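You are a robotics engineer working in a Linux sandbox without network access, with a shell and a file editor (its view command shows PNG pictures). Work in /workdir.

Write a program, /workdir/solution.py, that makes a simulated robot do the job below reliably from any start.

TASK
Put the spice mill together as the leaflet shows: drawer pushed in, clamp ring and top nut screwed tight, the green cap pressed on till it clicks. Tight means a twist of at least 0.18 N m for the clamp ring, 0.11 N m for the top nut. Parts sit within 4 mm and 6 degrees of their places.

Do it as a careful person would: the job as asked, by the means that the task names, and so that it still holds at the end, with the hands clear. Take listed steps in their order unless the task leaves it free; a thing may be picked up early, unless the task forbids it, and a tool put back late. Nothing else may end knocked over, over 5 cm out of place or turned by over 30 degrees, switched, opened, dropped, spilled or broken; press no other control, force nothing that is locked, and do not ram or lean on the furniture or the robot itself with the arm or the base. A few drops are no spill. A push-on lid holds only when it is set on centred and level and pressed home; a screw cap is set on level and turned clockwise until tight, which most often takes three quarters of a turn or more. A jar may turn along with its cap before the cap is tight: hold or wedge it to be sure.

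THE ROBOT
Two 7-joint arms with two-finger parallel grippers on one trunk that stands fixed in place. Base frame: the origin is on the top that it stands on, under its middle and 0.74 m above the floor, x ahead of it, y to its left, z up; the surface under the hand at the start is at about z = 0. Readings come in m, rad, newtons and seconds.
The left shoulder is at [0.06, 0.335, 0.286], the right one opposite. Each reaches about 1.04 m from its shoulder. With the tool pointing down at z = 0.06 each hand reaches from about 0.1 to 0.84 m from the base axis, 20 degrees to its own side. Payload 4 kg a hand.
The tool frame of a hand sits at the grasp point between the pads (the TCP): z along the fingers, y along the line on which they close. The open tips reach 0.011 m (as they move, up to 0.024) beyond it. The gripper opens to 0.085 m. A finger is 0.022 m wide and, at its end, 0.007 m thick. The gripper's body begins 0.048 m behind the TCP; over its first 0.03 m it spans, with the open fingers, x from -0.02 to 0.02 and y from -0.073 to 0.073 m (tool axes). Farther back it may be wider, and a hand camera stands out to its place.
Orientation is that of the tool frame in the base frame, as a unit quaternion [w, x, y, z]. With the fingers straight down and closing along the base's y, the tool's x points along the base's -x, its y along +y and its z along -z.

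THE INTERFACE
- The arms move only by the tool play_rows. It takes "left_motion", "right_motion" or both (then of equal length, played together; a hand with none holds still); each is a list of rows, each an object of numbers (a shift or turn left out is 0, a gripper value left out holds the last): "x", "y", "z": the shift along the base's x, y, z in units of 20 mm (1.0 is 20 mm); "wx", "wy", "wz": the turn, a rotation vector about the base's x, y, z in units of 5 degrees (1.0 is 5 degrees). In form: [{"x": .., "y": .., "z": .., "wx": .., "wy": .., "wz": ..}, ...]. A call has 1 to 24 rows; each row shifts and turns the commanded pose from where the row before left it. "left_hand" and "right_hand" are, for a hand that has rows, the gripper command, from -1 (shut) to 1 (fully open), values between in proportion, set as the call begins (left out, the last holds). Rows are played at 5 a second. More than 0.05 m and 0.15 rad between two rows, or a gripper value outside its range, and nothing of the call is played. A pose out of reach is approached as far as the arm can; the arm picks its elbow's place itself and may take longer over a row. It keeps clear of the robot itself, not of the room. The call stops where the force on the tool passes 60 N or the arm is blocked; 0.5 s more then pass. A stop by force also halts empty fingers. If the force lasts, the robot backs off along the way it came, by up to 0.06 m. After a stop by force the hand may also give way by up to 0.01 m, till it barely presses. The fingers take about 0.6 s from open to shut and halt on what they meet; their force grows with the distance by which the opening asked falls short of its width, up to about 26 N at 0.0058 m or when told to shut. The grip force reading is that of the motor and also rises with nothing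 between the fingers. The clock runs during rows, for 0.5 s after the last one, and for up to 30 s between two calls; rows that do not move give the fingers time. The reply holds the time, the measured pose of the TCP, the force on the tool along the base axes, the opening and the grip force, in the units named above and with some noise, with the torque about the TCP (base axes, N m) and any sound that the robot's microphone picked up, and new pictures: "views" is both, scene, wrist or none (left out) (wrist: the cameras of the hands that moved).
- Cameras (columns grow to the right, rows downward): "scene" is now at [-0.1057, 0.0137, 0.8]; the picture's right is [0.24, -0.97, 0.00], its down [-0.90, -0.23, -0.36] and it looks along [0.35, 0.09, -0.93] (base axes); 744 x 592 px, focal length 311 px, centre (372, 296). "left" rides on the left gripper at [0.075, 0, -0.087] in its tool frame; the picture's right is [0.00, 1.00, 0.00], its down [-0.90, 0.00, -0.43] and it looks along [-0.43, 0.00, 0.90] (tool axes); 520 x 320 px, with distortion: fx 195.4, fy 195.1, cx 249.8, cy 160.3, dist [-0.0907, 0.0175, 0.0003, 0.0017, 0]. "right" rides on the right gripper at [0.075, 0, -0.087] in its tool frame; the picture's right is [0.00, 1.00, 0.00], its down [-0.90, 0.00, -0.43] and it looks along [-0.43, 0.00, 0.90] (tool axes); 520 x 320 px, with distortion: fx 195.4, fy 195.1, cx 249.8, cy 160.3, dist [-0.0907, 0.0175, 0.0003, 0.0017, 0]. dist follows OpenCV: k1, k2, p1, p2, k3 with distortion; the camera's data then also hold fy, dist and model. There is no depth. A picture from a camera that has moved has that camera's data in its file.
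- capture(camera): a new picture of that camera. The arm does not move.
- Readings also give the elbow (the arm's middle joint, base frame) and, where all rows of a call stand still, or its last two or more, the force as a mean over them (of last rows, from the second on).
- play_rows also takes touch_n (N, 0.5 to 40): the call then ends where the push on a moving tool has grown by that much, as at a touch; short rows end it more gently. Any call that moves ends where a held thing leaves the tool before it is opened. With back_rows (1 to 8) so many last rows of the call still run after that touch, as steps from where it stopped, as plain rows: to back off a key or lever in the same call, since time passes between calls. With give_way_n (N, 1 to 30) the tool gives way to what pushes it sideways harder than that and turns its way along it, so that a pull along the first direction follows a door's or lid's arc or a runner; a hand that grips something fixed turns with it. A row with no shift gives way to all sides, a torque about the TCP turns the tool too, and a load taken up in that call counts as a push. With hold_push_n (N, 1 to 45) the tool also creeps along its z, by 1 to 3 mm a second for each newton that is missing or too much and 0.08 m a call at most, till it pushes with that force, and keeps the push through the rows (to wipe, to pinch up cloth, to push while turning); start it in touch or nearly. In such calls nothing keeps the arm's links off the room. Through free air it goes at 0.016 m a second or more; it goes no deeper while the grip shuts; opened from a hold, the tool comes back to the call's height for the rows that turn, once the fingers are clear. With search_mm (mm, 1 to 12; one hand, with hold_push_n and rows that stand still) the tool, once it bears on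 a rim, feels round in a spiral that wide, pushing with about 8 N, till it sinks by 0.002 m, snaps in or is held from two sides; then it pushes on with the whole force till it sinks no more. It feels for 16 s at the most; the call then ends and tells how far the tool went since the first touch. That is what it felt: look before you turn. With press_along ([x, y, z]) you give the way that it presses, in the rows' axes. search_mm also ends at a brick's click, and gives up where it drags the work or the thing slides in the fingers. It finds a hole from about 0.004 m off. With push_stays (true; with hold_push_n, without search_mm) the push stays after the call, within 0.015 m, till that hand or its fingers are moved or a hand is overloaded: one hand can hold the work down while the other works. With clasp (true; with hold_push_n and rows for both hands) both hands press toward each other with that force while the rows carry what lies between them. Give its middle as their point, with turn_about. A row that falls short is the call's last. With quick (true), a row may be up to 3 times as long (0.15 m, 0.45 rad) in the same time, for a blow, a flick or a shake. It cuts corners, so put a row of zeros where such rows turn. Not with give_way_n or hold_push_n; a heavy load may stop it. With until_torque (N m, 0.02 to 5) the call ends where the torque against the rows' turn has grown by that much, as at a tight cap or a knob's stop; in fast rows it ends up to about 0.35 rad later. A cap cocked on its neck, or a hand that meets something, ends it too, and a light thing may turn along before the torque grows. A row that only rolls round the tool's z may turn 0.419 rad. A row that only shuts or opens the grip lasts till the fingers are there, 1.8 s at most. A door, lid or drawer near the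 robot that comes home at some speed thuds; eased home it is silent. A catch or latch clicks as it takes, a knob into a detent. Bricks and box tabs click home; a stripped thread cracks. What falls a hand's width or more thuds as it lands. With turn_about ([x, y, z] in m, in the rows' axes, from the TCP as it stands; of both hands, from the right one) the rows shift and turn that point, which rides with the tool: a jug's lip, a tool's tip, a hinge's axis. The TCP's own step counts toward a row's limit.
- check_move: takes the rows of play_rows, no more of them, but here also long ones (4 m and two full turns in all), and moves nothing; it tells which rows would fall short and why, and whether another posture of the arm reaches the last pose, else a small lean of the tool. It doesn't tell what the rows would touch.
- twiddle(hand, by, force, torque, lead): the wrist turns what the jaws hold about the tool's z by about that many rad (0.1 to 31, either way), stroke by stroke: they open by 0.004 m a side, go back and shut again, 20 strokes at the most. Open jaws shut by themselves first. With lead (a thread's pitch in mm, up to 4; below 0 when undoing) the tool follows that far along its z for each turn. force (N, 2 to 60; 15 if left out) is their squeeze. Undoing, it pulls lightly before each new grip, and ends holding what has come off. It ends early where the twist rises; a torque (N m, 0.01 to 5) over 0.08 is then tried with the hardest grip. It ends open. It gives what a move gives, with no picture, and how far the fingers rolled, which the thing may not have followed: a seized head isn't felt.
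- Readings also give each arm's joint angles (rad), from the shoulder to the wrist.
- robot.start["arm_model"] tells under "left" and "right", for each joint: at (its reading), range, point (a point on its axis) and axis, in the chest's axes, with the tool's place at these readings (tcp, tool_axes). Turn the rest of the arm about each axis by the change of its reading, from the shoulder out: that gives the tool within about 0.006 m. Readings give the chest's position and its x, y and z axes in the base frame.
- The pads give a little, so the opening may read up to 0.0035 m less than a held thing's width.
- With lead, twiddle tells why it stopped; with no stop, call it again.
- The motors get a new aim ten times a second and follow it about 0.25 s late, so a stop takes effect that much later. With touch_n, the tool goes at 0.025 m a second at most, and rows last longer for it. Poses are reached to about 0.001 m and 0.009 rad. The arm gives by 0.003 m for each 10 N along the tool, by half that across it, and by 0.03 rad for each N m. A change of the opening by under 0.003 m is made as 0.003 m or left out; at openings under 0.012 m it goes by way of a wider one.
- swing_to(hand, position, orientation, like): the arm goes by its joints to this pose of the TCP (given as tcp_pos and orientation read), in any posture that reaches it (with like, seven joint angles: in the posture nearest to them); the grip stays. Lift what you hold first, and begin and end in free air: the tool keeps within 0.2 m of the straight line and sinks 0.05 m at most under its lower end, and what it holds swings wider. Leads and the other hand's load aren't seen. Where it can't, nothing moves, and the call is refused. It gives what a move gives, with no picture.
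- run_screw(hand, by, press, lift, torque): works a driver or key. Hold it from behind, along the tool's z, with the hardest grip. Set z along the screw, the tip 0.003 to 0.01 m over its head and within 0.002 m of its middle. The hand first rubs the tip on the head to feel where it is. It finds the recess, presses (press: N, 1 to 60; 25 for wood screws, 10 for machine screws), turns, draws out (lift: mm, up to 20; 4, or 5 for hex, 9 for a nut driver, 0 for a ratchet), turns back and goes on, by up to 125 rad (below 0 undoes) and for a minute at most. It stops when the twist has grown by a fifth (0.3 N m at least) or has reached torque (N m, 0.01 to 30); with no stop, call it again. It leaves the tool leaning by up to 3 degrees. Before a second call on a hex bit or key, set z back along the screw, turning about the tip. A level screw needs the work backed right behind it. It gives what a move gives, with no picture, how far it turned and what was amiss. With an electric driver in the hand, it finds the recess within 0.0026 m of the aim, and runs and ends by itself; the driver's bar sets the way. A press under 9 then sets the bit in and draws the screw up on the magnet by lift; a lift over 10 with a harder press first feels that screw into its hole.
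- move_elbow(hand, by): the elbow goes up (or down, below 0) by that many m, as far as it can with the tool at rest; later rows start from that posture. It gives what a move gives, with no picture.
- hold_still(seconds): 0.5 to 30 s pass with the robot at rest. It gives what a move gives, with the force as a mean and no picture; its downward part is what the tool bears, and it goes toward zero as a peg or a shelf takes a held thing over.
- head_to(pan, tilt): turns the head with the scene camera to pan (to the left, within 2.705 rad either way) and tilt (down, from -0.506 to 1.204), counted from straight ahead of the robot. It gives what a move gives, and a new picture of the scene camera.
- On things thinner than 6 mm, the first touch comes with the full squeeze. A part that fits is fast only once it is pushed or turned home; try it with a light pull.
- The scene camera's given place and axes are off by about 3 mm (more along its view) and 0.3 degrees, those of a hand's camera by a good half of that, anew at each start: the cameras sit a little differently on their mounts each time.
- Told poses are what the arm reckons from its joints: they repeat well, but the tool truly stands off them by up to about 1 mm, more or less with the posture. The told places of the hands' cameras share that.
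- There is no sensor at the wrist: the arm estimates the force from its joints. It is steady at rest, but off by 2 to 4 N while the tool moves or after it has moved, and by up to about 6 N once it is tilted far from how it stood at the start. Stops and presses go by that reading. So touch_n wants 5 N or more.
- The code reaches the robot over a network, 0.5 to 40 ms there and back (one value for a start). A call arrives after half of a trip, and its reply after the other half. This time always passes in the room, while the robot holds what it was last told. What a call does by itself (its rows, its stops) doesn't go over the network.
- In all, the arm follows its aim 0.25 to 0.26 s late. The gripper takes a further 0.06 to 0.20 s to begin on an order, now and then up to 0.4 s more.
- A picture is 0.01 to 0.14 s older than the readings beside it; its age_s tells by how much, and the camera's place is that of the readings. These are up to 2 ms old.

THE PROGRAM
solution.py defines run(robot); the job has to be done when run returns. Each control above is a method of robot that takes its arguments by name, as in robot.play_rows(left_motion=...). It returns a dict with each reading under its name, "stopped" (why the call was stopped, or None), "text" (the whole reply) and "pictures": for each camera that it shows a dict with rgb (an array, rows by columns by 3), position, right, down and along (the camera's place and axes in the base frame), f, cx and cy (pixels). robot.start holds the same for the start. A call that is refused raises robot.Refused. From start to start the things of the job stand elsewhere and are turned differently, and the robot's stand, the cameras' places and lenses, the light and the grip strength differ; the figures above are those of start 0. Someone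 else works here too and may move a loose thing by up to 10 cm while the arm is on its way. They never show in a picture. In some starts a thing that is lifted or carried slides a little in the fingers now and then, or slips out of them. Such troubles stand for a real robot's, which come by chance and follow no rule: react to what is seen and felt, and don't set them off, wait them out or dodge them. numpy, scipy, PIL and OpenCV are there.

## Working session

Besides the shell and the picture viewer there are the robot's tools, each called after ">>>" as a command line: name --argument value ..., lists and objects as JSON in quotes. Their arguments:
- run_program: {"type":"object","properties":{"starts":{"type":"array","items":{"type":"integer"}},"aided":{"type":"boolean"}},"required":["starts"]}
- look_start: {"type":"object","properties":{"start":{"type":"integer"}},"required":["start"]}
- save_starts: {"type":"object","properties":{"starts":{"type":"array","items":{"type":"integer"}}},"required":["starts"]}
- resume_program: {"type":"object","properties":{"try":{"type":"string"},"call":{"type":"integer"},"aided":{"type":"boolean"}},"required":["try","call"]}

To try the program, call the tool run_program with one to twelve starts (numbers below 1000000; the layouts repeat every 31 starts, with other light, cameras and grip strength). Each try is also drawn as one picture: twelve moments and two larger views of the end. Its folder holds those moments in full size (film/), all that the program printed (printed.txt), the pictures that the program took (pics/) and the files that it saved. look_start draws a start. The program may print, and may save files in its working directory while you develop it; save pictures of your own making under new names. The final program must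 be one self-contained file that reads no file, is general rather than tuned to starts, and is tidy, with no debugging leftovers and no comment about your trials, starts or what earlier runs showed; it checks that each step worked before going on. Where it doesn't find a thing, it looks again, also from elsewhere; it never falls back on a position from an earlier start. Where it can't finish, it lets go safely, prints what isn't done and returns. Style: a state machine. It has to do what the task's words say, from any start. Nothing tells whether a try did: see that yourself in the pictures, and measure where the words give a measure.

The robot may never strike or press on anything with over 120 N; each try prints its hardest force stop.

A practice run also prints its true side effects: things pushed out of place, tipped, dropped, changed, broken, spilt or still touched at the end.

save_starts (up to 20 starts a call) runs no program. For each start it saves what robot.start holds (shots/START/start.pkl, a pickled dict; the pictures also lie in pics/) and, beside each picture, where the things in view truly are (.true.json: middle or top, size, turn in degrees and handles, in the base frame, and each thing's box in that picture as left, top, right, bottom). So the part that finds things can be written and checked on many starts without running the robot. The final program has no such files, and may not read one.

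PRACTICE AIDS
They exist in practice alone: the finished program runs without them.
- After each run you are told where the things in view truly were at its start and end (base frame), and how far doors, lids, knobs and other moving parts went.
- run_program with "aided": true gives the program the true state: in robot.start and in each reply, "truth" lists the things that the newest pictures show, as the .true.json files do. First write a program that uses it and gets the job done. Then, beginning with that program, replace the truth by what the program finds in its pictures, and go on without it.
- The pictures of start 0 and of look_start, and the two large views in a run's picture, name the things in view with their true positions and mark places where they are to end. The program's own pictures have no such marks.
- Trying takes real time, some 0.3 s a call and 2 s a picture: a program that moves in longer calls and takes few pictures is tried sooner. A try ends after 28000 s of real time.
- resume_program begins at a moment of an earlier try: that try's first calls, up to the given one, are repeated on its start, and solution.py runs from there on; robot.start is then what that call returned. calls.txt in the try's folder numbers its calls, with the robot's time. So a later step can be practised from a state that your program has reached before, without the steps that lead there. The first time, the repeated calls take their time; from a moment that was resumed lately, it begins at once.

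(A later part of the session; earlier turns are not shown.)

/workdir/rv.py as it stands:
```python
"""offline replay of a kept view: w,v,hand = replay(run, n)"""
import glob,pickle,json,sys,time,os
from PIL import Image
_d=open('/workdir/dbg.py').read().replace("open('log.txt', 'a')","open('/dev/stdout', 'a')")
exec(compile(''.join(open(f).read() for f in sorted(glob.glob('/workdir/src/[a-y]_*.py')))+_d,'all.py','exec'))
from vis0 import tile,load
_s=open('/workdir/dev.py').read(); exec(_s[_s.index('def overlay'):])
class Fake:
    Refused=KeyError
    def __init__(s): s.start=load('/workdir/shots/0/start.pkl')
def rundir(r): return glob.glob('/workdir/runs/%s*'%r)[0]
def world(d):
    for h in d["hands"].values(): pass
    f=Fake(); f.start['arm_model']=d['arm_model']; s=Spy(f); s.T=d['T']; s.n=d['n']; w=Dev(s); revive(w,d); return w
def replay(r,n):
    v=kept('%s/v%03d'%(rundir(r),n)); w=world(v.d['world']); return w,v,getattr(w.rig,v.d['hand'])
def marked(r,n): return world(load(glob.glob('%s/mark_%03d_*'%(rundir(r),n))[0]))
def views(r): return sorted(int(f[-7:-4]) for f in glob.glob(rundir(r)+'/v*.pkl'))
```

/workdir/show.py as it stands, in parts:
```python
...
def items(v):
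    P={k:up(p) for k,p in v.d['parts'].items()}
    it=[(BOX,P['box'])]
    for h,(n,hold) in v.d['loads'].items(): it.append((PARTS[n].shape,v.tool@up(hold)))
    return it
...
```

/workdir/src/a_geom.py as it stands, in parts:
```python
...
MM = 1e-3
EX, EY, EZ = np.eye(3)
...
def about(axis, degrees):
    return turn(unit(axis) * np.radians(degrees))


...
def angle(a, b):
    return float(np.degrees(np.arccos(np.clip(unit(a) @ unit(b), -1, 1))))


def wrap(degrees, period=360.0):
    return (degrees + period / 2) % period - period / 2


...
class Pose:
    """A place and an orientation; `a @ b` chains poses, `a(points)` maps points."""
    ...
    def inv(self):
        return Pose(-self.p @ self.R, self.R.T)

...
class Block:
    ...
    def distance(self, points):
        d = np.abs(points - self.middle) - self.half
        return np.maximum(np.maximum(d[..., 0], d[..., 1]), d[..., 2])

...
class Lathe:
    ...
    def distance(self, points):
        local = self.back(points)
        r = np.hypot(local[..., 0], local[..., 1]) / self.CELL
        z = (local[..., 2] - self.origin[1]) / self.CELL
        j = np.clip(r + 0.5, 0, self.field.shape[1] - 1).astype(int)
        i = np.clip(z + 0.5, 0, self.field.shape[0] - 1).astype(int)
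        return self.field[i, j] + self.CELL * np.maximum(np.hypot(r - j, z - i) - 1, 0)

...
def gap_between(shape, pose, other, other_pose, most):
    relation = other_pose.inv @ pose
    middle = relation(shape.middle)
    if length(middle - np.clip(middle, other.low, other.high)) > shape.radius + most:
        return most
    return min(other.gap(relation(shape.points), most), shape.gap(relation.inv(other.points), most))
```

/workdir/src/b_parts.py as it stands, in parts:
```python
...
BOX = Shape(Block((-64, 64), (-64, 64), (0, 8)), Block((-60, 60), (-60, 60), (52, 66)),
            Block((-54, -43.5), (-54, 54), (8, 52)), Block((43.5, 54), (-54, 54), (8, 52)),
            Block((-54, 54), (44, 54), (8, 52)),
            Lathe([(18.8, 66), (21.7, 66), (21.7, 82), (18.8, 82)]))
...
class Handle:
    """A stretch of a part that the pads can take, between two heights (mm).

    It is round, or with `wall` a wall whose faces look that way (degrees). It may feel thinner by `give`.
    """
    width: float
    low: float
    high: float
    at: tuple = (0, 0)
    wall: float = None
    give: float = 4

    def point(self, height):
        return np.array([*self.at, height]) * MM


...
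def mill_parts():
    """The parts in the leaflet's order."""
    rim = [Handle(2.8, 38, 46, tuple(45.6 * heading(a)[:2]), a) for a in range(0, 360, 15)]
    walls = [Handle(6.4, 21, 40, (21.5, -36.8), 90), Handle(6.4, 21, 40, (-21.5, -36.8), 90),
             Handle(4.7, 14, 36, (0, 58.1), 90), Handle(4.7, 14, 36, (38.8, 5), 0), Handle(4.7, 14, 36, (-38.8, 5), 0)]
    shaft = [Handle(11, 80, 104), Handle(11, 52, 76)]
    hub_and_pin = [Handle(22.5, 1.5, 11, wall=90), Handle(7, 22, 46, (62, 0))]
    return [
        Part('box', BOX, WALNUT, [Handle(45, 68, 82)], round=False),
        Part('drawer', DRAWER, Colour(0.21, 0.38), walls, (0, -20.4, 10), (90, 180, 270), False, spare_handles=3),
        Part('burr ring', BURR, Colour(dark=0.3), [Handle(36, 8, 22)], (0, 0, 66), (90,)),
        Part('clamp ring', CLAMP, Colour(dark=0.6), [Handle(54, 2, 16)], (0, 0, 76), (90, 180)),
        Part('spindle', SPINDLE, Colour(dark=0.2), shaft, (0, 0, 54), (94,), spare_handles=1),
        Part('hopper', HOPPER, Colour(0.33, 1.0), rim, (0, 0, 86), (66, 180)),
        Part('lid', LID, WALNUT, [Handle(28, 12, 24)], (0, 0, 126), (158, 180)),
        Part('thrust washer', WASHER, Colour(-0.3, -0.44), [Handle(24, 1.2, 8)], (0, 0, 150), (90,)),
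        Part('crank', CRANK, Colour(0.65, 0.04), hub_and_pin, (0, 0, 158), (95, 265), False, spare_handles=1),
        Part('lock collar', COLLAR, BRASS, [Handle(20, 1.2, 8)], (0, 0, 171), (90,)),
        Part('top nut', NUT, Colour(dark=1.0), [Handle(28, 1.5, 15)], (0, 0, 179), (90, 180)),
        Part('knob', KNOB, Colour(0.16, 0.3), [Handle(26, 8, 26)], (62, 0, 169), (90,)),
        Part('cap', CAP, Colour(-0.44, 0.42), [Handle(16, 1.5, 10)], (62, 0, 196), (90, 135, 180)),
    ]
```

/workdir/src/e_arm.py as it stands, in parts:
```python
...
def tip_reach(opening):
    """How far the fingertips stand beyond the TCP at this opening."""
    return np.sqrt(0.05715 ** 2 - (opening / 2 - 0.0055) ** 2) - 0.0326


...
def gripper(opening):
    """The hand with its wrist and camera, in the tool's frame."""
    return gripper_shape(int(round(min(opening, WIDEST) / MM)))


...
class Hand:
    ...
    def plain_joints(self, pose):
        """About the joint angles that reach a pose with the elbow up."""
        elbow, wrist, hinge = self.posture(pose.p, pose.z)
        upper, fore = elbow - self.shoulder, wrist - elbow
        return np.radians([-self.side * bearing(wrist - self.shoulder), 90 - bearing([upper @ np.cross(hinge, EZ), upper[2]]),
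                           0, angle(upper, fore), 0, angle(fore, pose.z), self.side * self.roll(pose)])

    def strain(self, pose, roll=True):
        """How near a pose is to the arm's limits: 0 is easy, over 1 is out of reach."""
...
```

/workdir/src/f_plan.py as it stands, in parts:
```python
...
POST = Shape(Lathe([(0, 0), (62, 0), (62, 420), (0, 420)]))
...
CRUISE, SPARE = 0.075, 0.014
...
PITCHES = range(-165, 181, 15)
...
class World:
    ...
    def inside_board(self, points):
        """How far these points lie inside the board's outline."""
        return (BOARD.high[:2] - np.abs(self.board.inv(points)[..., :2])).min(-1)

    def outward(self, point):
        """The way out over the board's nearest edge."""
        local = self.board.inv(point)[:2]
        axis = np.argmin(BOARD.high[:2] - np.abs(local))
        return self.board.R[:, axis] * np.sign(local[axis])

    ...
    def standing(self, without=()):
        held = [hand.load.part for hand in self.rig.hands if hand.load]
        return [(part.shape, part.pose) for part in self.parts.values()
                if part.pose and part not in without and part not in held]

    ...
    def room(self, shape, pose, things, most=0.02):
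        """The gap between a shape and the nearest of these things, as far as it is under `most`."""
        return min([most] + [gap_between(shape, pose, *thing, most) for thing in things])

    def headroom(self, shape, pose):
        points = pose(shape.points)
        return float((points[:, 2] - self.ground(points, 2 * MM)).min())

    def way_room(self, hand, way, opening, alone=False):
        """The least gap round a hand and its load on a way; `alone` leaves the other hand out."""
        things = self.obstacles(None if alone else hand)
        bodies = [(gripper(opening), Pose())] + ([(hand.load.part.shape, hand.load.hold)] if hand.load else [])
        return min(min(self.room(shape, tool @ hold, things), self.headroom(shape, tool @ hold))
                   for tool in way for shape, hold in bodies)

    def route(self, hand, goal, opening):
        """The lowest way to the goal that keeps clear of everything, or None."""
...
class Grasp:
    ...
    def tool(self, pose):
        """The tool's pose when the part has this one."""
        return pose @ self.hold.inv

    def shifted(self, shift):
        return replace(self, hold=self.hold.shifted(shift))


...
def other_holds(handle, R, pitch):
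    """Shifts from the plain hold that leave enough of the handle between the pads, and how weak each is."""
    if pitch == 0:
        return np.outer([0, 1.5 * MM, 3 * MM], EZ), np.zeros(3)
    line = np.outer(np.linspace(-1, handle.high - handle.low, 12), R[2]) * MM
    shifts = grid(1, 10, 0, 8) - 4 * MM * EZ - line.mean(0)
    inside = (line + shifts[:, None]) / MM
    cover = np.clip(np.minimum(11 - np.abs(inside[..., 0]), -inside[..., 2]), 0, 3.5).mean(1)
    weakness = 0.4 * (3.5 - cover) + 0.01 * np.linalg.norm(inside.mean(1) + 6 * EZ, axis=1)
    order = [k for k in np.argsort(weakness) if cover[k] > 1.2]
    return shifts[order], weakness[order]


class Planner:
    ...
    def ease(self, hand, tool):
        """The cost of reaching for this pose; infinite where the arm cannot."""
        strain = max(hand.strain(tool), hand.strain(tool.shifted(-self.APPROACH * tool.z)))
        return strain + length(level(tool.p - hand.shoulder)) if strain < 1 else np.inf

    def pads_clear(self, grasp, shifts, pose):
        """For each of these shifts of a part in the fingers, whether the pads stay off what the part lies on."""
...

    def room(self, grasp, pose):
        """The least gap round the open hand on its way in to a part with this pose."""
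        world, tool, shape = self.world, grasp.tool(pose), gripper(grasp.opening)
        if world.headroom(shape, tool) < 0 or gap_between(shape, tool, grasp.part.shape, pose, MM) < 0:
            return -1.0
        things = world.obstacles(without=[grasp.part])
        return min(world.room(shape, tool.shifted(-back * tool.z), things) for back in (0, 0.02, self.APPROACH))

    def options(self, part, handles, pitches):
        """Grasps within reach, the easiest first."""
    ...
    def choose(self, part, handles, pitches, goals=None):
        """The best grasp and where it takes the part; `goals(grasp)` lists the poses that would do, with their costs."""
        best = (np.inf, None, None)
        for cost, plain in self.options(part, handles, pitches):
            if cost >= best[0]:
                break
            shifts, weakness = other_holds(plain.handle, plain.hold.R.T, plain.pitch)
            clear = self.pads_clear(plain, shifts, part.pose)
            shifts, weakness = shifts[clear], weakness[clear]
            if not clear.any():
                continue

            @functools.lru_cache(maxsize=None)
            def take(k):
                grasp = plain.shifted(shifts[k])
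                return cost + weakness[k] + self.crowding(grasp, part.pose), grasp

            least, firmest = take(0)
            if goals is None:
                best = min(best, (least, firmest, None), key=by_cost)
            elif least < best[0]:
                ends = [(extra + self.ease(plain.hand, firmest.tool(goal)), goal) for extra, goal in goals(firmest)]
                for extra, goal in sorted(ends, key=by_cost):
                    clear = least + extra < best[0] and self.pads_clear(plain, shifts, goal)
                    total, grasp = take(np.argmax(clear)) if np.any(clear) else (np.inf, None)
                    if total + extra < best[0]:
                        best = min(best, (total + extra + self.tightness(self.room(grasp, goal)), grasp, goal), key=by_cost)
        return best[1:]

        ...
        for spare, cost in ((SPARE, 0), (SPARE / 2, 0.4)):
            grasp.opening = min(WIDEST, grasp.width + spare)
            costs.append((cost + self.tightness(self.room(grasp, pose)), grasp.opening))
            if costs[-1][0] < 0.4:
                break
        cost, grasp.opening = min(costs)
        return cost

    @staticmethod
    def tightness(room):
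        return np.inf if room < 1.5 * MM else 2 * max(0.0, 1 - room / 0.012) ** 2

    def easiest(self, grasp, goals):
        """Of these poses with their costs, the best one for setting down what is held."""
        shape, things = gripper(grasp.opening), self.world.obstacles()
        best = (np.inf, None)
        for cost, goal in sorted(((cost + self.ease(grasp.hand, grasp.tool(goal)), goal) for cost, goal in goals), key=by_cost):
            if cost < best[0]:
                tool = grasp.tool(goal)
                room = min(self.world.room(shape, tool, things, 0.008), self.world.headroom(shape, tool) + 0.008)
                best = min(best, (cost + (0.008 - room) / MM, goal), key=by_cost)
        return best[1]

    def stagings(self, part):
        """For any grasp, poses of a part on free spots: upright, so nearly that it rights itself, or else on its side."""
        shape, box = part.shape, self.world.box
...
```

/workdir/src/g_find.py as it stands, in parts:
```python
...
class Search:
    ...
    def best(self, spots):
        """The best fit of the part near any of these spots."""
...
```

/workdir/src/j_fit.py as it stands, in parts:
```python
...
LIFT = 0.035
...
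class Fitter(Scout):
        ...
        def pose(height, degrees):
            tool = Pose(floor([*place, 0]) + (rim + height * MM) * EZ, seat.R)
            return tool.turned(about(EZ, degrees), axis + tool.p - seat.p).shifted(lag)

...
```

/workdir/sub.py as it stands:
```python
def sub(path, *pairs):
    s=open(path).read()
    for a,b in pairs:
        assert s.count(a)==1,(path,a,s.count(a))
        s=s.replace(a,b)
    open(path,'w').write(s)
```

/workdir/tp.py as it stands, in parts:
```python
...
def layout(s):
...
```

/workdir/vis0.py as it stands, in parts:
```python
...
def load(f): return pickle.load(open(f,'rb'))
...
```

```bash
cd /workdir && rm t.py && diff -q src/i_scout.py bak/12/i_scout.py; grep -n "def layout" *.py; sed -n '/def find_room/,/^    def /p' src/i_scout.py; grep -n "def snapshot" -A22 dbg.py; python -c "
import json
for t in json.load(open('shots/22/pics/000_scene.true.json'))['things']: print(t)
" | cut -c1-170; cat runs/040_start22/pics/034_right.json
```

```text
tp.py:3:def layout(s):
    def find_room(self):
        """Finds the board and the leaflet behind it with the head's camera."""
        for pan in (0, 25, -25):
            view = self.rig.overview(pan)
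            board = find_board(view)
            leaflet = find_leaflet(view, board.pose)
            if min(board.support, leaflet.support) > 0.3:
                self.world.board = board.pose
                self.world.fixtures['leaflet'] = (LEAFLET, leaflet.pose)
                return
        raise Mishap('the board and the leaflet are not to be seen')

    def scan(self):
31:def snapshot(w):
32-    s = w.rig.robot; W = w.world
33-    return dict(n=s.n, T=dict(s.T), arm_model=s.start['arm_model'], board=pp(W.board), fixtures={k: pp(v[1]) for k, v in W.fixtures.items()},
34-        clutter=W.clutter and [b.span for b in W.clutter.solids], reserved=[pp(r[1]) for r in W.reserved], in_holder=bool(W.in_holder), open=[x.name for x in w.open],
35-        parts={k: (pp(p.pose), p.fitted, p.screwed) for k, p in W.parts.items()},
36-        hands={h.name: (pp(h.mount), pp(h.aim), h.white, h.load and (h.load.part.name, h.load.part.handles.index(h.load.handle), pp(h.load.hold), h.load.pitch, h.load.opening), pp(h.pose), h.opening) for h in w.rig.hands})
37-def revive(w, d):
38-    W = w.world; W.board = up(d['board'])
39-    for k, v in d['fixtures'].items(): W.fixtures[k] = ({'leaflet': LEAFLET, 'holder': HOLDER}.get(k, POST), up(v))
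40-    W.clutter = d['clutter'] and Shape(*[Block(*(s / MM)) for s in d['clutter']]); W.reserved = list(zip((MILL_ROOM, DRAWER_ROOM), map(up, d['reserved']))); W.in_holder = W.parts['spindle'] if d['in_holder'] else None; W.holder = W.fixtures.get('holder', [0, None])[1]
41-    for k, (p, f, sc) in d['parts'].items(): W.parts[k].pose = up(p); W.parts[k].fitted = f; W.parts[k].screwed = sc
42-    for h in w.rig.hands:
43-        m, a, h.white, l, pose, h.opening = d['hands'][h.name]; h.mount = up(m); h.aim = up(a); h.pose = up(pose); h.load = None
44-        if l: p = W.parts[l[0]]; h.load = Grasp(p, p.handles[l[1]], h, up(l[2]), l[3], l[4])
45-    w.open = [State[x] for x in d['open']]
46-def resumed(robot, path):
47-    d = pickle.load(open(path, 'rb')); s = Spy(robot); s.start['arm_model'] = d['arm_model']; s.n = d['n']; s.T = {**d['T'], **s.T}
48-    w = Dev(s); revive(w, d); return w
49-class Dev(Job):
50-    stop_at = None; skip = ()
51-    def __init__(w, robot):
52-        Job.__init__(w, robot)
53-        def traced(f):
{'name': 'spice mill box', 'centre': [0.145, 0.028, 0.053], 'size': [0.128, 0.128, 0.082], 'yaw': 75.0, 'tilt': 9, 'foot_top_z': [0.0, 0.106], 'box': [344, 308, 417, 375]
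{'name': 'mill drawer', 'centre': [0.214, 0.446, 0.032], 'size': [0.098, 0.121, 0.04], 'yaw': -96.0, 'tilt': 0, 'foot_top_z': [0.012, 0.052], 'box': [199, 266, 246, 314]}
{'name': 'burr ring', 'centre': [0.292, 0.273, 0.023], 'size': [0.036, 0.036, 0.022], 'yaw': -157.0, 'tilt': 0, 'foot_top_z': [0.012, 0.034], 'box': [287, 270, 303, 286]}
{'name': 'mill spindle', 'centre': [0.34, 0.22, 0.078], 'size': [0.023, 0.023, 0.131], 'yaw': -90.0, 'tilt': 0, 'foot_top_z': [0.012, 0.143], 'box': [312, 238, 324, 269]}
{'name': 'mill hopper', 'centre': [0.45, -0.146, 0.03], 'size': [0.094, 0.093, 0.046], 'yaw': 59.0, 'tilt': 16, 'foot_top_z': [-0.009, 0.07], 'box': [447, 231, 484, 263]}
{'name': 'hopper lid', 'centre': [0.315, -0.298, 0.024], 'size': [0.096, 0.096, 0.024], 'yaw': -90.0, 'tilt': 0, 'foot_top_z': [0.012, 0.036], 'box': [501, 288, 541, 324]
{'name': 'thrust washer', 'centre': [0.391, 0.229, 0.016], 'size': [0.024, 0.024, 0.008], 'yaw': -88.0, 'tilt': 0, 'foot_top_z': [0.012, 0.02], 'box': [318, 246, 326, 255
{'name': 'mill crank', 'centre': [0.221, -0.198, 0.035], 'size': [0.083, 0.023, 0.046], 'yaw': -42.0, 'tilt': 0, 'foot_top_z': [0.012, 0.058], 'box': [464, 320, 494, 347]
{'name': 'lock collar', 'centre': [0.169, 0.284, 0.016], 'size': [0.02, 0.02, 0.008], 'yaw': -68.0, 'tilt': 0, 'foot_top_z': [0.012, 0.02], 'box': [273, 318, 282, 327]}
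{'name': 'crank knob', 'centre': [0.228, -0.365, 0.013], 'size': [0.026, 0.026, 0.026], 'yaw': 120.0, 'tilt': 0, 'foot_top_z': [0.0, 0.026], 'box': [542, 337, 557, 351]}
{'name': 'clamp ring', 'centre': [0.138, 0.174, 0.016], 'size': [0.054, 0.054, 0.016], 'yaw': -150.0, 'tilt': 19, 'foot_top_z': [-0.003, 0.036], 'box': [307, 331, 331, 35
{'name': 'top nut', 'centre': [0.141, -0.235, 0.016], 'size': [0.028, 0.028, 0.017], 'yaw': -123.0, 'tilt': 43, 'foot_top_z': [-0.004, 0.035], 'box': [487, 363, 500, 376]
{'name': 'knob cap', 'centre': [0.197, -0.116, 0.019], 'size': [0.016, 0.016, 0.013], 'yaw': 172.0, 'tilt': 0, 'foot_top_z': [0.012, 0.025], 'box': [440, 335, 447, 342]}
{'name': 'spice mill leaflet', 'centre': [0.53, 0.26, 0.133], 'size': [0.42, 0.193, 0.265], 'yaw': -90.0, 'tilt': 0, 'foot_top_z': [0.0, 0.265], 'box': [226, 108, 404, 24
{'name': 'white work board', 'centre': [0.29, 0.07, 0.012], 'size': [0.84, 0.28, 0.023], 'yaw': -90.0, 'tilt': 0, 'foot_top_z': [0.0, 0.023], 'box': [217, 227, 543, 375]}
{"position": [0.3204, 0.1307, 0.2869], "right": [1.0, -0.0037, 0.0031], "down": [-0.0046, -0.903, 0.4296], "along": [0.0012, -0.4296, -0.903], "f": 195.4, "cx": 249.8, "cy": 160.3, "fy": 195.1, "dist": [-0.0907, 0.0175, 0.0003, 0.0017, 0], "model": "radial", "age_s": 0.138}
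```

```bash
cd /workdir && cat tp.py | head -40
```

```text
"""planner check on true layouts"""
from rv import *
def layout(s):
    f=Fake(); f.start=load('/workdir/shots/%d/start.pkl'%s); T={}
    for c in ['scene','left','right']:
        for t in json.load(open(f'shots/{s}/pics/000_{c}.true.json'))['things']: T[t['name']]=t
    sp=Spy(f); sp.T=T; w=Dev(sp); W=w.world
    for h in w.rig.hands: h.pose=h.aim=h.rest
    b=T.get('white work board'); W.board=Pose([*b['centre'][:2],0]) if b else Pose([.34,.1,0])
    l=T.get('spice mill leaflet'); W.fixtures['leaflet']=(LEAFLET,Pose([W.board.p[0]+.14+.028,l['centre'][1] if l else W.board.p[1]+.19,0],about(EY,LEAFLET_LEAN)))
        t=sp.truth(n)
        if not t: continue
        c=np.array(t['centre']); R=about(EZ,t['yaw'])
        if 1<t['tilt']<45: R=about(np.cross(EZ,W.outward(c)),t['tilt'])@R
        elif t['tilt']>=45: R=R@about(EX,t['tilt'])
        pose=Pose(c-R@p.shape.middle,R)
        if t['tilt']<=1 or t['tilt']>=45: pose=pose.shifted(-W.headroom(p.shape,pose)*EZ)
        W.note(p,pose)
    return w
if __name__=='__main__':
  for s in eval(sys.argv[1]):
    w=layout(s); W=w.world; P=w.planner; o=[]; t0=time.time()
    site,bl=P.site(); W.reserved=[(MILL_ROOM,site),(DRAWER_ROOM,site)]
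    for p in bl:
        g,goal=P.choose(p,p.handles,PITCHES,P.stagings(p)); o.append('clear %s %s'%(p.name,g and g.pitch))
        if g: p.pose=goal
    if site is not W.box.pose:
        g,goal=P.choose(W.box,W.box.handles,PITCHES,lambda g:[(0,site)]); o.append('box %s'%(g and g.pitch)); W.box.pose=site
    W.box.fitted=True
    for n,p in list(W.parts.items())[1:]:
        if p.pose is None: o.append(n+' ?'); p.pose=W.seat(p); p.fitted=True; continue
        for k in range(4):
            goals=(lambda g:[(0,W.seat(p)@Pose([0,-DRAWER_OUT,0]))]) if n=='drawer' else None
            g=P.choose(p,p.fitting_handles,[0],goals)[0] if p.pose.tilt<2 else None
            if g: break
            g2,goal=P.choose(p,p.handles,PITCHES,P.stagings(p)); o.append('%s:%s'%(n[:6],'%s%d'%(g2.hand.name[0],g2.pitch) if g2 else 'NONE'))
            if not g2: break
            W.note(p,goal)
        p.pose=W.seat(p); p.fitted=True
```

```bash
cd /workdir && cat > t7.py <<'EOF'
from tp import *
from collections import Counter
w=layout(22); W=w.world; P=w.planner; box=W.box
print('box',box.pose.p*1e3,box.pose.z, 'headroom',W.headroom(BOX,box.pose)*1e3,'gap post',gap_between(BOX,box.pose,POST,Pose(),.05)*1e3)
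site,bl=P.site(); print(site.p,site.yaw,[b.name for b in bl])
for b in bl: b.pose=None
g,goal=P.choose(box,box.handles,PITCHES,lambda g:[(0,site)]); print('choose',g and (g.pitch,g.hand.name))
C=Counter()
for cost,plain in P.options(box,box.handles,PITCHES):
    k=(plain.hand.name,plain.pitch)
    if not np.isfinite(cost): C[k+('strain',)]+=1; continue
    shifts,weak=other_holds(plain.handle,plain.hold.R.T,plain.pitch)
    clear=P.pads_clear(plain,shifts,box.pose)
    if not clear.any(): C[k+('pads',)]+=1; continue
    g=plain.shifted(shifts[clear][0]); g.opening=g.width+SPARE; tool=g.tool(box.pose); sh=gripper(g.opening)
    if gap_between(sh,tool,BOX,box.pose,MM)<0: C[k+('self',)]+=1; continue
    r=P.room(g,box.pose)
    if r<.0015: C[k+('room',)]+=1; print(k,'room %.1f'%(r*1e3)) if plain.pitch==0 else 0; continue
    e=P.ease(g.hand,g.tool(site))
    C[k+('ok' if np.isfinite(e) else 'goal',)]+=1
for k in sorted(C): print(k,C[k])
EOF
python t7.py
```

```text
box [151.4  28.   12.5] [-0.2  0.   1. ] headroom 0.028989287061418137 gap post 7.892330789025504
[ 0.3 -0.   0. ] -105.00000000025501 []
choose None
('left', 0) room -27.3
('left', 0) room -23.2
('left', 0) room -25.1
('left', 0) room -44.5
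('left', 0) room -37.8
('left', 0) room -38.0
('left', 0) room -36.5
('left', 0) room -44.5
('left', 0) room -38.5
('left', 0) room -33.0
('left', 0) room -27.3
('left', 0) room -23.2
('left', 0) room -25.1
('left', 0) room -29.7
('left', 0) room -38.5
('left', 0) room -33.0
('left', 0) room -38.5
('left', 0) room -29.7
('right', 0) room -27.3
('right', 0) room -23.2
('right', 0) room -25.1
('right', 0) room -29.7
('right', 0) room -38.5
('right', 0) room -33.0
('right', 0) room -27.3
('right', 0) room -23.2
('right', 0) room -25.1
('right', 0) room -29.7
('right', 0) room -38.5
('right', 0) room -44.5
('right', 0) room -37.8
('right', 0) room -38.0
('right', 0) room -36.5
('right', 0) room -38.5
('right', 0) room -33.0
('right', 0) room -29.7
('left', -75, 'self') 4
('left', -75, 'strain') 1
('left', -60, 'self') 8
('left', -60, 'strain') 13
('left', -45, 'self') 11
('left', -45, 'strain') 13
('left', -30, 'self') 11
('left', -30, 'strain') 13
('left', -15, 'self') 13
('left', -15, 'strain') 11
('left', 0, 'room') 18
('left', 0, 'strain') 6
('left', 15, 'self') 8
('left', 15, 'strain') 16
('left', 30, 'self') 6
('left', 30, 'strain') 18
('left', 45, 'self') 6
('left', 45, 'strain') 18
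('left', 60, 'self') 6
('left', 60, 'strain') 15
('left', 75, 'self') 4
('left', 75, 'strain') 1
('right', -75, 'self') 4
('right', -75, 'strain') 1
('right', -60, 'self') 6
('right', -60, 'strain') 15
('right', -45, 'self') 11
('right', -45, 'strain') 13
('right', -30, 'self') 12
('right', -30, 'strain') 12
('right', -15, 'self') 13
('right', -15, 'strain') 11
('right', 0, 'room') 18
('right', 0, 'strain') 6
('right', 15, 'self') 10
('right', 15, 'strain') 14
('right', 30, 'self') 7
('right', 30, 'strain') 17
('right', 45, 'self') 6
('right', 45, 'strain') 18
('right', 60, 'self') 6
('right', 60, 'strain') 15
('right', 75, 'self') 4
('right', 75, 'strain') 1
```

```bash
cd /workdir && python - <<'EOF'
from sub import sub
sub('src/f_plan.py',('''    def room(self, grasp, pose):
        """The least gap round the open hand''','''    @staticmethod
    def tips_clear(grasp, shifts):
        """For each of these shifts of a part in the fingers, whether the fingertips stay off the rest of the part."""
        back = grasp.width / 2 + 0.007
        tips = np.array(list(itertools.product((-0.011, 0, 0.011), (-back, back), [tip_reach(grasp.width)])))
        points = grasp.hold.inv(tips - shifts[:, None])
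        return grasp.part.shape.distance(points.reshape(-1, 3)).reshape(-1, len(tips)).min(1) > 1.2 * MM

    def room(self, grasp, pose):
        """The least gap round the open hand'''),
('''            clear = self.pads_clear(plain, shifts, part.pose)
''','''            clear = self.pads_clear(plain, shifts, part.pose) & self.tips_clear(plain, shifts)
'''))
EOF
cat mc.py; cat > t8.py <<'EOF'
from tp import *
def run(w,tag):
    W=w.world; P=w.planner; box=W.box; t=time.time()
    for h in w.rig.hands: h.pose=h.aim=h.rest; h.load=None; h.joints=h.plain_joints(h.rest)
    site,bl=P.site(); keep={b:b.pose for b in bl}
    for b in bl: b.pose=None
    try:
        if site is box.pose: print(tag,'stays'); return
        g,goal=P.choose(box,box.handles,PITCHES,lambda g:[(0,site)])
        if not g: print(tag,'NO GRASP',flush=True); return
        h=g.hand; tool=g.tool(box.pose); pre=tool.shifted(-.045*tool.z); r1=W.route(h,pre,g.opening); room=P.room(g,box.pose)
        h.aim=h.pose=tool.shifted(LIFT*EZ); h.load=g; h.joints=h.plain_joints(h.aim); r2=W.route(h,g.tool(goal).shifted(.025*EZ),g.width); 
        print(tag,h.name,'pitch',g.pitch,'lean %.0f'%angle(tool.z,-EZ),'room %.0f'%(room*1e3),'tip',box.pose.inv(tool([0,0,tip_reach(g.width)]))*1e3,'turn %.0f'%wrap(site.yaw-box.pose.yaw),'routes',r1 and len(r1),r2 and (len(r2),'strain %.2f'%max(h.strain(x) for x in r2),'top %.2f'%max(x.p[2] for x in r2),'room %.0f'%(1e3*W.way_room(h,r2,g.width))),'%.0fs'%(time.time()-t),flush=True); h.load=None
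    finally:
        for b in bl: b.pose=keep[b]
if __name__=='__main__':
    w=layout(22); run(w,'22')
EOF
python t8.py
```

```text
"""planner Monte Carlo: python3 mc.py seed count names"""
from rv import *
def chain(W,P,p):
    o=[]
    for k in range(5):
        g=P.choose(p,p.fitting_handles,[0],None)[0] if p.pose.tilt<2 else None
        if g: return o
        g2,goal=P.choose(p,p.handles,PITCHES,P.stagings(p))
        if not g2:
            b,l,p.pose=p.bundled(),p.pose,None; within=b.pose.inv@l
            g3,goal=P.choose(b,b.handles,PITCHES,P.stagings(b))
            if not g3: return o+['NONE']
            o.append('PLUCK %s%d>%d'%(g3.hand.name[0],g3.pitch,round(goal.tilt))); W.note(p,goal@within); continue
        o.append('%s%d>%d'%(g2.hand.name[0],g2.pitch,round(goal.tilt)))
        if goal.tilt<40 and p.round: goal=Pose([*goal(p.shape.middle)[:2],float(W.ground(goal.p))])
        W.note(p,goal)
    return o+['LOOP']
HARD=True
def case(rng,names):
    w=marked('036_start126',450); W=w.world
    for h in w.rig.hands: h.pose=h.aim=h.rest
    for p in W.parts.values():
        if not p.fitted: p.pose=None
    d=np.array([rng.choice([0,0.05]),rng.choice([-0.25,-0.1,-0.05,0,0.05]),0])
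    W.board=W.board.shifted(d); W.clutter=Shape(*[Block(*((b.span+d[:,None])/MM)) for b in W.clutter.solids])
    for k in ('leaflet','holder'): W.fixtures[k]=(W.fixtures[k][0],W.fixtures[k][1].shifted(d))
    p=W.parts[rng.choice(names)]; p.fitted=False; p.pose=None
    for q in list(W.parts.values())[list(W.parts).index(p.name):]: q.fitted=False; q.pose=None
    while True:
        spot=np.array([rng.uniform(0.09,0.21),W.board.p[1]+rng.uniform(-0.47,0.3),0])
        if HARD:
            spot=np.array([rng.uniform(0.08,0.2),rng.choice([-1,1])*rng.uniform(0.22,0.42),0])
            if rng.random()<0.5: spot[0]=W.board.p[0]-0.14-rng.uniform(0.8,1.6)*p.shape.radius
        tilt=rng.choice([0,90]+list(p.tumbles)) if p.name in('cap','top nut','knob','burr ring') else 0
        if abs(W.inside_board(spot))<p.shape.radius*0.7 and p.round: continue
        R=about(EZ,rng.uniform(0,360))@about(EX,tilt); pose=Pose(spot-R@p.shape.middle,R); pose=pose.shifted(-W.headroom(p.shape,pose)*EZ)
        if W.inside_board(spot)<0 and pose(p.shape.points)[:,2].min()>0.002: continue
        if W.room(p.shape,pose,W.obstacles())>0.005: break
    W.note(p,pose); return w,p
NAMES_=['cap','top nut','knob','burr ring','crank','lock collar','clamp ring','cap','top nut','knob']
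if __name__=='__main__':
    for k in eval(sys.argv[1]):
        w,p=case(np.random.default_rng(k),NAMES_); t0=time.time(); at=np.round(p.middle*1e3); t=p.pose.tilt; b=bearing(p.pose.z) if t>1 else p.pose.yaw
        print(k,p.name,at,'tilt %.0f b %.0f edge %.0f'%(t,b,w.world.inside_board(p.middle)*1e3),chain(w.world,w.planner,p),'%.0fs'%(time.time()-t0),flush=True)
22 left pitch -15 lean 8 room 20 tip [-5.2  5.2 70.3] turn 180 routes 19 (28, 'strain 0.06', 'top 0.18', 'room 8') 2s
```

```bash
cd /workdir && python - <<'EOF'
from sub import sub
sub('src/f_plan.py',('''    weakness = 0.4 * (3.5 - cover) + 0.01 * np.linalg.norm(inside.mean(1) + 6 * EZ, axis=1)
''','''    off_centre = np.linalg.norm(inside.mean(1) + 6 * EZ, axis=1)
    weakness = 0.4 * (3.5 - cover) + (0.035 if handle.width > 40 else 0.01) * off_centre
'''))
EOF
cat > t9.py <<'EOF'
from t8 import *
def boxat(W,xy,yaw):
    c=np.array([*xy,0.]); ins=W.inside_board(c); best=None
    for tilt in ([0] if ins>0.002 else np.arange(0,14,.25)):
        R=about(np.cross(EZ,W.outward(c)),tilt)@about(EZ,yaw); pose=Pose(c-R@BOX.middle,R); pose=pose.shifted(-W.headroom(BOX,pose)*EZ)
        z=pose(BOX.middle)[2]
        if best is None or z<best[0]: best=(z,pose)
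    return best[1]
base=[load('worlds/%d.pkl'%s) for s in (0,5,33,40)]
rng=np.random.default_rng(int(sys.argv[1]))
for k in range(int(sys.argv[2])):
    w=layout(22); W=w.world
    d=np.array([rng.choice([0,0,.05]),rng.choice([-.2,-.1,-.05,0,0,.05,.1]),0])
    W.board=W.board.shifted(d)
    for n in ('leaflet','holder'): W.fixtures[n]=(W.fixtures[n][0],W.fixtures[n][1].shifted(d))
    for p in W.parts.values(): p.pose=p.pose.shifted(d)
    while True:
        xy=W.board.p[:2]+[rng.uniform(-.2,-.12),rng.uniform(-.1,.02)]; pose=boxat(W,xy,rng.uniform(0,360))
        if gap_between(BOX,pose,POST,Pose(),.05)>-.004 and W.room(BOX,pose,W.standing([W.box]))>.002: break
    W.box.pose=pose
    run(w,'%s t%.0f gap %.0f'%(np.round(xy*1e3),pose.tilt,1e3*gap_between(BOX,pose,POST,Pose(),.05)))
EOF
python t8.py; (python t9.py 1 22 > /tmp/o1 &  python t9.py 2 22 > /tmp/o2; wait); cat /tmp/o1 /tmp/o2
```

```text
22 left pitch -15 lean 8 room 20 tip [-2.3  2.3 70.2] turn 180 routes 19 (28, 'strain 0.04', 'top 0.18', 'room 8') 3s
[166. -13.] t0 gap 35 right pitch 0 lean 0 room 20 tip [ 0.  0. 68.] turn -87 routes 20 (15, 'strain 0.00', 'top 0.16', 'room 20') 2s
[134. -77.] t9 gap 10 right pitch -15 lean 6 room 20 tip [-0.1 -3.2 70.2] turn 14 routes 18 (10, 'strain 0.00', 'top 0.18', 'room 10') 3s
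[166.  65.] t6 gap 50 left pitch 0 lean 6 room 20 tip [ 0.  0. 68.] turn 161 routes 21 (30, 'strain 0.45', 'top 0.17', 'room 20') 2s
[148.  35.] t4 gap 28 left pitch 15 lean 11 room 12 tip [-0.3  3.2 70.2] turn 155 routes 24 (24, 'strain 0.00', 'top 0.17', 'room 12') 3s
[218. -68.] t0 gap 50 right pitch 0 lean 0 room 20 tip [ 0.  0. 68.] turn -117 routes 21 (19, 'strain 0.00', 'top 0.16', 'room 20') 2s
[152.  44.] t0 gap 6 left pitch 0 lean 0 room 20 tip [ 0.  0. 68.] turn -75 routes 20 (14, 'strain 0.04', 'top 0.16', 'room 6') 2s
[ 132. -175.] t7 gap 50 right pitch -30 lean 24 room 20 tip [-9.  -1.2 72.8] turn -83 routes 15 (17, 'strain 0.00', 'top 0.18', 'room 20') 2s
[158.  41.] t0 gap 34 left pitch 0 lean 0 room 18 tip [ 0.  0. 68.] turn 161 routes 20 (25, 'strain 0.00', 'top 0.16', 'room 18') 2s
[131.  81.] t9 gap 10 left pitch -15 lean 7 room 20 tip [-0.9 -3.1 70.2] turn -16 routes 18 (10, 'strain 0.00', 'top 0.18', 'room 10') 2s
[156. -48.] t0 gap 15 right pitch 0 lean 0 room 20 tip [ 0.  0. 68.] turn 17 routes 19 (7, 'strain 0.00', 'top 0.16', 'room 16') 2s
[ 204. -107.] t0 gap 50 right pitch 0 lean 0 room 20 tip [ 0.  0. 68.] turn -104 routes 19 (18, 'strain 0.00', 'top 0.16', 'room 20') 2s
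[159. 125.] t0 gap 37 right pitch 0 lean 0 room 20 tip [ 0.  0. 68.] turn 85 routes 27 (15, 'strain 0.26', 'top 0.16', 'room 20') 2s
[157. -96.] t0 gap 48 right pitch 0 lean 0 room 20 tip [ 0.  0. 68.] turn -137 routes 24 (22, 'strain 0.00', 'top 0.16', 'room 20') 2s
[187. -27.] t8 gap 50 right pitch 0 lean 8 room 20 tip [ 0.  0. 68.] turn 27 routes 21 (10, 'strain 0.15', 'top 0.18', 'room 20') 2s
[110. 162.] t6 gap 50 right pitch 0 lean 6 room 20 tip [-0.  0. 68.] turn -166 routes 31 (26, 'strain 0.75', 'top 0.17', 'room 20') 3s
[145. 119.] t5 gap 50 right pitch 0 lean 5 room 20 tip [ 0. -0. 68.] turn -149 routes 27 (24, 'strain 0.51', 'top 0.17', 'room 20') 2s
[122. -79.] t8 gap -2 left pitch -15 lean 8 room 20 tip [-0.6  3.2 70.2] turn -169 routes 24 (27, 'strain 0.21', 'top 0.17', 'room -2') 3s
[148.  -2.] t4 gap 11 right pitch -15 lean 11 room 20 tip [ 2.9  1.4 70.2] turn 130 routes 20 (21, 'strain 0.00', 'top 0.17', 'room 11') 3s
[183.  94.] t9 gap 50 left pitch -15 lean 7 room 20 tip [-3.2 -0.1 70.2] turn -89 routes 17 (17, 'strain 0.00', 'top 0.18', 'room 20') 3s
[ 111. -121.] t7 gap 12 left pitch -15 lean 9 room 20 tip [-0.7  3.2 70.2] turn -153 routes 27 (25, 'strain 0.31', 'top 0.17', 'room 15') 3s
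[196.  35.] t4 gap 40 left pitch 0 lean 4 room 20 tip [ 0.  0. 68.] turn 120 routes 24 (19, 'strain 0.00', 'top 0.17', 'room 20') 2s
[143. -25.] t6 gap -3 right pitch -15 lean 9 room 20 tip [ 2.8 -1.7 70.2] turn 74 routes 19 (15, 'strain 0.00', 'top 0.17', 'room -3') 3s
[188. -43.] t8 gap 50 right pitch 0 lean 8 room 12 tip [-0.  0. 68.] turn -143 routes 25 (23, 'strain 0.11', 'top 0.17', 'room 18') 3s
[ 162. -151.] t6 gap 50 right pitch -15 lean 13 room 20 tip [ 2.6  2.  70.2] turn 82 routes 18 (16, 'strain 0.00', 'top 0.17', 'room 20') 3s
[125. -50.] t7 gap 9 right pitch -15 lean 9 room 20 tip [ 2.9  1.5 70.2] turn 148 routes 18 (24, 'strain 0.00', 'top 0.18', 'room 9') 2s
[167.  52.] t0 gap 22 left pitch 0 lean 0 room 20 tip [ 0.  0. 68.] turn 114 routes 20 (19, 'strain 0.00', 'top 0.16', 'room 20') 2s
[118. -69.] t6 gap 11 right pitch -15 lean 9 room 20 tip [-2.5 -2.  70.2] turn -21 routes 18 (9, 'strain 0.00', 'top 0.18', 'room 11') 2s
[165. 131.] t7 gap 45 left pitch -15 lean 11 room 20 tip [ 2.7 -1.8 70.2] turn 101 routes 18 (19, 'strain 0.00', 'top 0.17', 'room 20') 2s
[161.  52.] t0 gap 34 left pitch 0 lean 0 room 20 tip [ 0.  0. 68.] turn -51 routes 19 (11, 'strain 0.00', 'top 0.16', 'room 20') 2s
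[159.  23.] t0 gap 8 left pitch 0 lean 0 room 20 tip [ 0.  0. 68.] turn -66 routes 20 (13, 'strain 0.03', 'top 0.16', 'room 8') 2s
[156.  30.] t0 gap 12 left pitch 0 lean 0 room 20 tip [ 0.  0. 68.] turn 6 routes 20 (8, 'strain 0.04', 'top 0.16', 'room 12') 2s
[132. -54.] t7 gap -0 left pitch -15 lean 9 room 20 tip [-3.   1.2 70.2] turn -111 routes 22 (19, 'strain 0.07', 'top 0.18', 'room -0') 3s
[ 146. -175.] t5 gap 50 right pitch -30 lean 26 room 20 tip [-5.6 -7.1 72.8] turn -23 routes 15 (8, 'strain 0.00', 'top 0.17', 'room 20') 3s
[151.  69.] t0 gap 12 left pitch 0 lean 0 room 12 tip [ 0.  0. 68.] turn -176 routes 22 (27, 'strain 0.00', 'top 0.16', 'room 12') 2s
[154. -58.] t5 gap 21 right pitch 0 lean 5 room 17 tip [ 0.  0. 68.] turn -116 routes 21 (20, 'strain 0.24', 'top 0.17', 'room 20') 2s
[ 157. -218.] t0 gap 50 left pitch 0 lean 0 room 12 tip [ 0.  0. 68.] turn 138 routes 34 (30, 'strain 0.38', 'top 0.32', 'room 11') 3s
[140.  30.] t6 gap -3 left pitch -15 lean 9 room 20 tip [-3.  -1.2 70.2] turn -82 routes 18 (16, 'strain 0.00', 'top 0.17', 'room -3') 2s
[186.  94.] t9 gap 50 left pitch -15 lean 8 room 20 tip [ 2.7 -1.7 70.2] turn 88 routes 18 (17, 'strain 0.00', 'top 0.18', 'room 20') 2s
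[108. 153.] t6 gap 33 left pitch -30 lean 25 room 20 tip [ 5.8 -6.9 72.8] turn 70 routes 17 (16, 'strain 0.00', 'top 0.17', 'room 20') 3s
[  91. -194.] t6 gap 50 right pitch -30 lean 26 room 20 tip [-6.8 -6.  72.8] turn -64 routes 16 (15, 'strain 0.00', 'top 0.17', 'room 12') 2s
[126.  58.] t7 gap 13 left pitch -15 lean 8 room 20 tip [-3.1  1.  70.2] turn -123 routes 18 (21, 'strain 0.00', 'top 0.18', 'room 13') 3s
[169. -17.] t8 gap 43 right pitch 15 lean 8 room 20 tip [-3.1  1.  70.2] turn -62 routes 24 (13, 'strain 0.00', 'top 0.17', 'room 20') 4s
[157. -77.] t6 gap 20 right pitch 0 lean 6 room 20 tip [ 0.  0. 68.] turn 176 routes 21 (28, 'strain 0.21', 'top 0.17', 'room 20') 2s
[152. -22.] t0 gap 22 left pitch 0 lean 0 room 19 tip [ 0.  0. 68.] turn -172 routes 21 (26, 'strain 0.18', 'top 0.16', 'room 19') 2s
```

>>> save_starts --starts '[16,17,18,19,20,21,23]'

```text
shots/16: start.pkl, pics/000_scene.true.json, pics/000_right.true.json, pics/000_left.true.json
shots/17: start.pkl, pics/000_scene.true.json, pics/000_right.true.json, pics/000_left.true.json
shots/18: start.pkl, pics/000_scene.true.json, pics/000_right.true.json, pics/000_left.true.json
shots/19: start.pkl, pics/000_scene.true.json, pics/000_right.true.json, pics/000_left.true.json
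shots/20: start.pkl, pics/000_scene.true.json, pics/000_right.true.json, pics/000_left.true.json
shots/21: start.pkl, pics/000_scene.true.json, pics/000_right.true.json, pics/000_left.true.json
shots/23: start.pkl, pics/000_scene.true.json, pics/000_right.true.json, pics/000_left.true.json
```

```bash
cd /workdir && python - <<'EOF'
from sub import sub
sub('src/f_plan.py',('''    weakness = 0.4 * (3.5 - cover) + (0.035 if handle.width > 40 else 0.01) * off_centre
''','''    weakness = 0.4 * (3.5 - cover) + 0.01 * off_centre + handle.heavy * (0.025 * off_centre + abs(pitch) / 20)
'''))
sub('src/b_parts.py',('''    It is round, or with `wall` a wall whose faces look that way (degrees). It may feel thinner by `give`.
''','''    It is round, or with `wall` a wall whose faces look that way (degrees). It may feel thinner by `give`.
    A `heavy` one is best taken straight and in the middle of the pads.
'''),('''    give: float = 4
''','''    give: float = 4
    heavy: bool = False
'''),("[Handle(45, 68, 82)]","[Handle(45, 68, 82, heavy=True)]"))
EOF
python t8.py; (python t9.py 1 10 > /tmp/o1 &  python t9.py 2 14 > /tmp/o2; wait); cat /tmp/o1 /tmp/o2 | cut -c1-90
python - <<'EOF'
import json,numpy as np
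from collections import defaultdict
D=defaultdict(list)
for s in range(24):
    T={}
    for c in ['scene','left','right']:
        for t in json.load(open(f'/workdir/shots/{s}/pics/000_{c}.true.json'))['things']: T[t['name']]=t
    b=np.array(T['white work board']['centre'][:2]); D['board'].append(tuple(b.tolist()))
    for n,t in T.items():
        if 'tilt' in t: D[n].append((*np.round((t['centre'][:2]-b)*1e3).astype(int).tolist(),t['tilt']))
print(sorted(D.pop('board')))
for n,v in D.items():
    a=np.array(v); print(n,len(v),'x',a[:,0].min(),a[:,0].max(),'y',a[:,1].min(),a[:,1].max(),'tilts',sorted(a[a[:,2]>1,2].tolist()))
EOF
```

```text
22 left pitch -15 lean 8 room 20 tip [-2.3  2.3 70.2] turn 180 routes 19 (28, 'strain 0.04', 'top 0.18', 'room 8') 3s
[166. -13.] t0 gap 35 right pitch 0 lean 0 room 20 tip [ 0.  0. 68.] turn -87 routes 20 (1
[134. -77.] t9 gap 10 right pitch -15 lean 6 room 20 tip [-0.1 -3.2 70.2] turn 14 routes 1
[166.  65.] t6 gap 50 left pitch 0 lean 6 room 20 tip [ 0.  0. 68.] turn 161 routes 21 (30
[148.  35.] t4 gap 28 right pitch 0 lean 4 room 11 tip [ 0. -0. 68.] turn 155 routes 21 (2
[218. -68.] t0 gap 50 right pitch 0 lean 0 room 20 tip [ 0.  0. 68.] turn -117 routes 21 (
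[152.  44.] t0 gap 6 left pitch 0 lean 0 room 20 tip [ 0.  0. 68.] turn -75 routes 20 (14,
[ 132. -175.] t7 gap 50 left pitch 0 lean 7 room 20 tip [-0.  0. 68.] turn -83 routes 31 (
[158.  41.] t0 gap 34 left pitch 0 lean 0 room 18 tip [ 0.  0. 68.] turn 161 routes 20 (25
[131.  81.] t9 gap 10 left pitch -15 lean 7 room 20 tip [-0.9 -3.1 70.2] turn -16 routes 1
[156. -48.] t0 gap 15 right pitch 0 lean 0 room 20 tip [ 0.  0. 68.] turn 17 routes 19 (7,
[188. -43.] t8 gap 50 right pitch 0 lean 8 room 12 tip [-0.  0. 68.] turn -143 routes 25 (
[ 162. -151.] t6 gap 50 left pitch 0 lean 6 room 20 tip [-0.  0. 68.] turn 82 routes 29 (1
[125. -50.] t7 gap 9 right pitch -15 lean 9 room 20 tip [ 2.9  1.5 70.2] turn 148 routes 1
[167.  52.] t0 gap 22 left pitch 0 lean 0 room 20 tip [ 0.  0. 68.] turn 114 routes 20 (19
[118. -69.] t6 gap 11 right pitch -15 lean 9 room 20 tip [-2.5 -2.  70.2] turn -21 routes 
[165. 131.] t7 gap 45 right pitch 0 lean 7 room 20 tip [ 0.  0. 68.] turn 101 routes 28 (1
[161.  52.] t0 gap 34 left pitch 0 lean 0 room 20 tip [ 0.  0. 68.] turn -51 routes 19 (11
[159.  23.] t0 gap 8 left pitch 0 lean 0 room 20 tip [ 0.  0. 68.] turn -66 routes 20 (13,
[156.  30.] t0 gap 12 left pitch 0 lean 0 room 20 tip [ 0.  0. 68.] turn 6 routes 20 (8, '
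[132. -54.] t7 gap -0 left pitch -15 lean 9 room 20 tip [-3.   1.2 70.2] turn -111 routes 
[ 146. -175.] t5 gap 50 left pitch 0 lean 5 room 20 tip [-0.  0. 68.] turn -23 routes 31 (
[151.  69.] t0 gap 12 left pitch 0 lean 0 room 12 tip [ 0.  0. 68.] turn -176 routes 22 (2
[154. -58.] t5 gap 21 right pitch 0 lean 5 room 17 tip [ 0.  0. 68.] turn -116 routes 21 (
[ 157. -218.] t0 gap 50 left pitch 0 lean 0 room 12 tip [ 0.  0. 68.] turn 138 routes 34 (
[(0.29, 0.02), (0.29, 0.07), (0.29, 0.07), (0.29, 0.12), (0.29, 0.12), (0.29, 0.12), (0.34, -0.13), (0.34, -0.13), (0.34, 0.02), (0.34, 0.07), (0.34, 0.07), (0.34, 0.07), (0.34, 0.12), (0.34, 0.12), (0.34, 0.12), (0.34, 0.12), (0.34, 0.17), (0.34, 0.17), (0.34, 0.17), (0.34, 0.17), (0.34, 0.17), (0.34, 0.17), (0.34, 0.17), (0.34, 0.17)]
spice mill box 24 x -178 16 y -73 120 tilts [6, 7, 7, 7, 8, 9]
mill drawer 24 x -107 63 y 313 376 tilts []
burr ring 24 x -151 8 y 201 239 tilts [29]
mill spindle 24 x 50 50 y 150 150 tilts []
mill hopper 24 x 64 170 y -295 -94 tilts [12, 14, 15, 15, 15, 16, 16, 16, 18, 18, 20, 22]
hopper lid 24 x 11 47 y -397 -119 tilts []
thrust washer 24 x 33 116 y -32 231 tilts []
mill crank 24 x -185 -64 y -419 -181 tilts [10, 10, 12, 28]
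lock collar 24 x -159 28 y 201 240 tilts []
crank knob 23 x -190 -35 y -456 -178 tilts [90, 90, 90, 90]
clamp ring 24 x -189 1 y -75 158 tilts [14, 16, 19, 25]
top nut 21 x -195 -21 y -468 -201 tilts [33, 39, 43, 90, 180]
knob cap 24 x -276 -21 y -430 -183 tilts [90, 134, 180]
spice mill leaflet 24 x 240 240 y 190 190 tilts []
white work board 24 x 0 0 y 0 0 tilts []
ironing board 1 x 530 530 y -519 -519 tilts []
```

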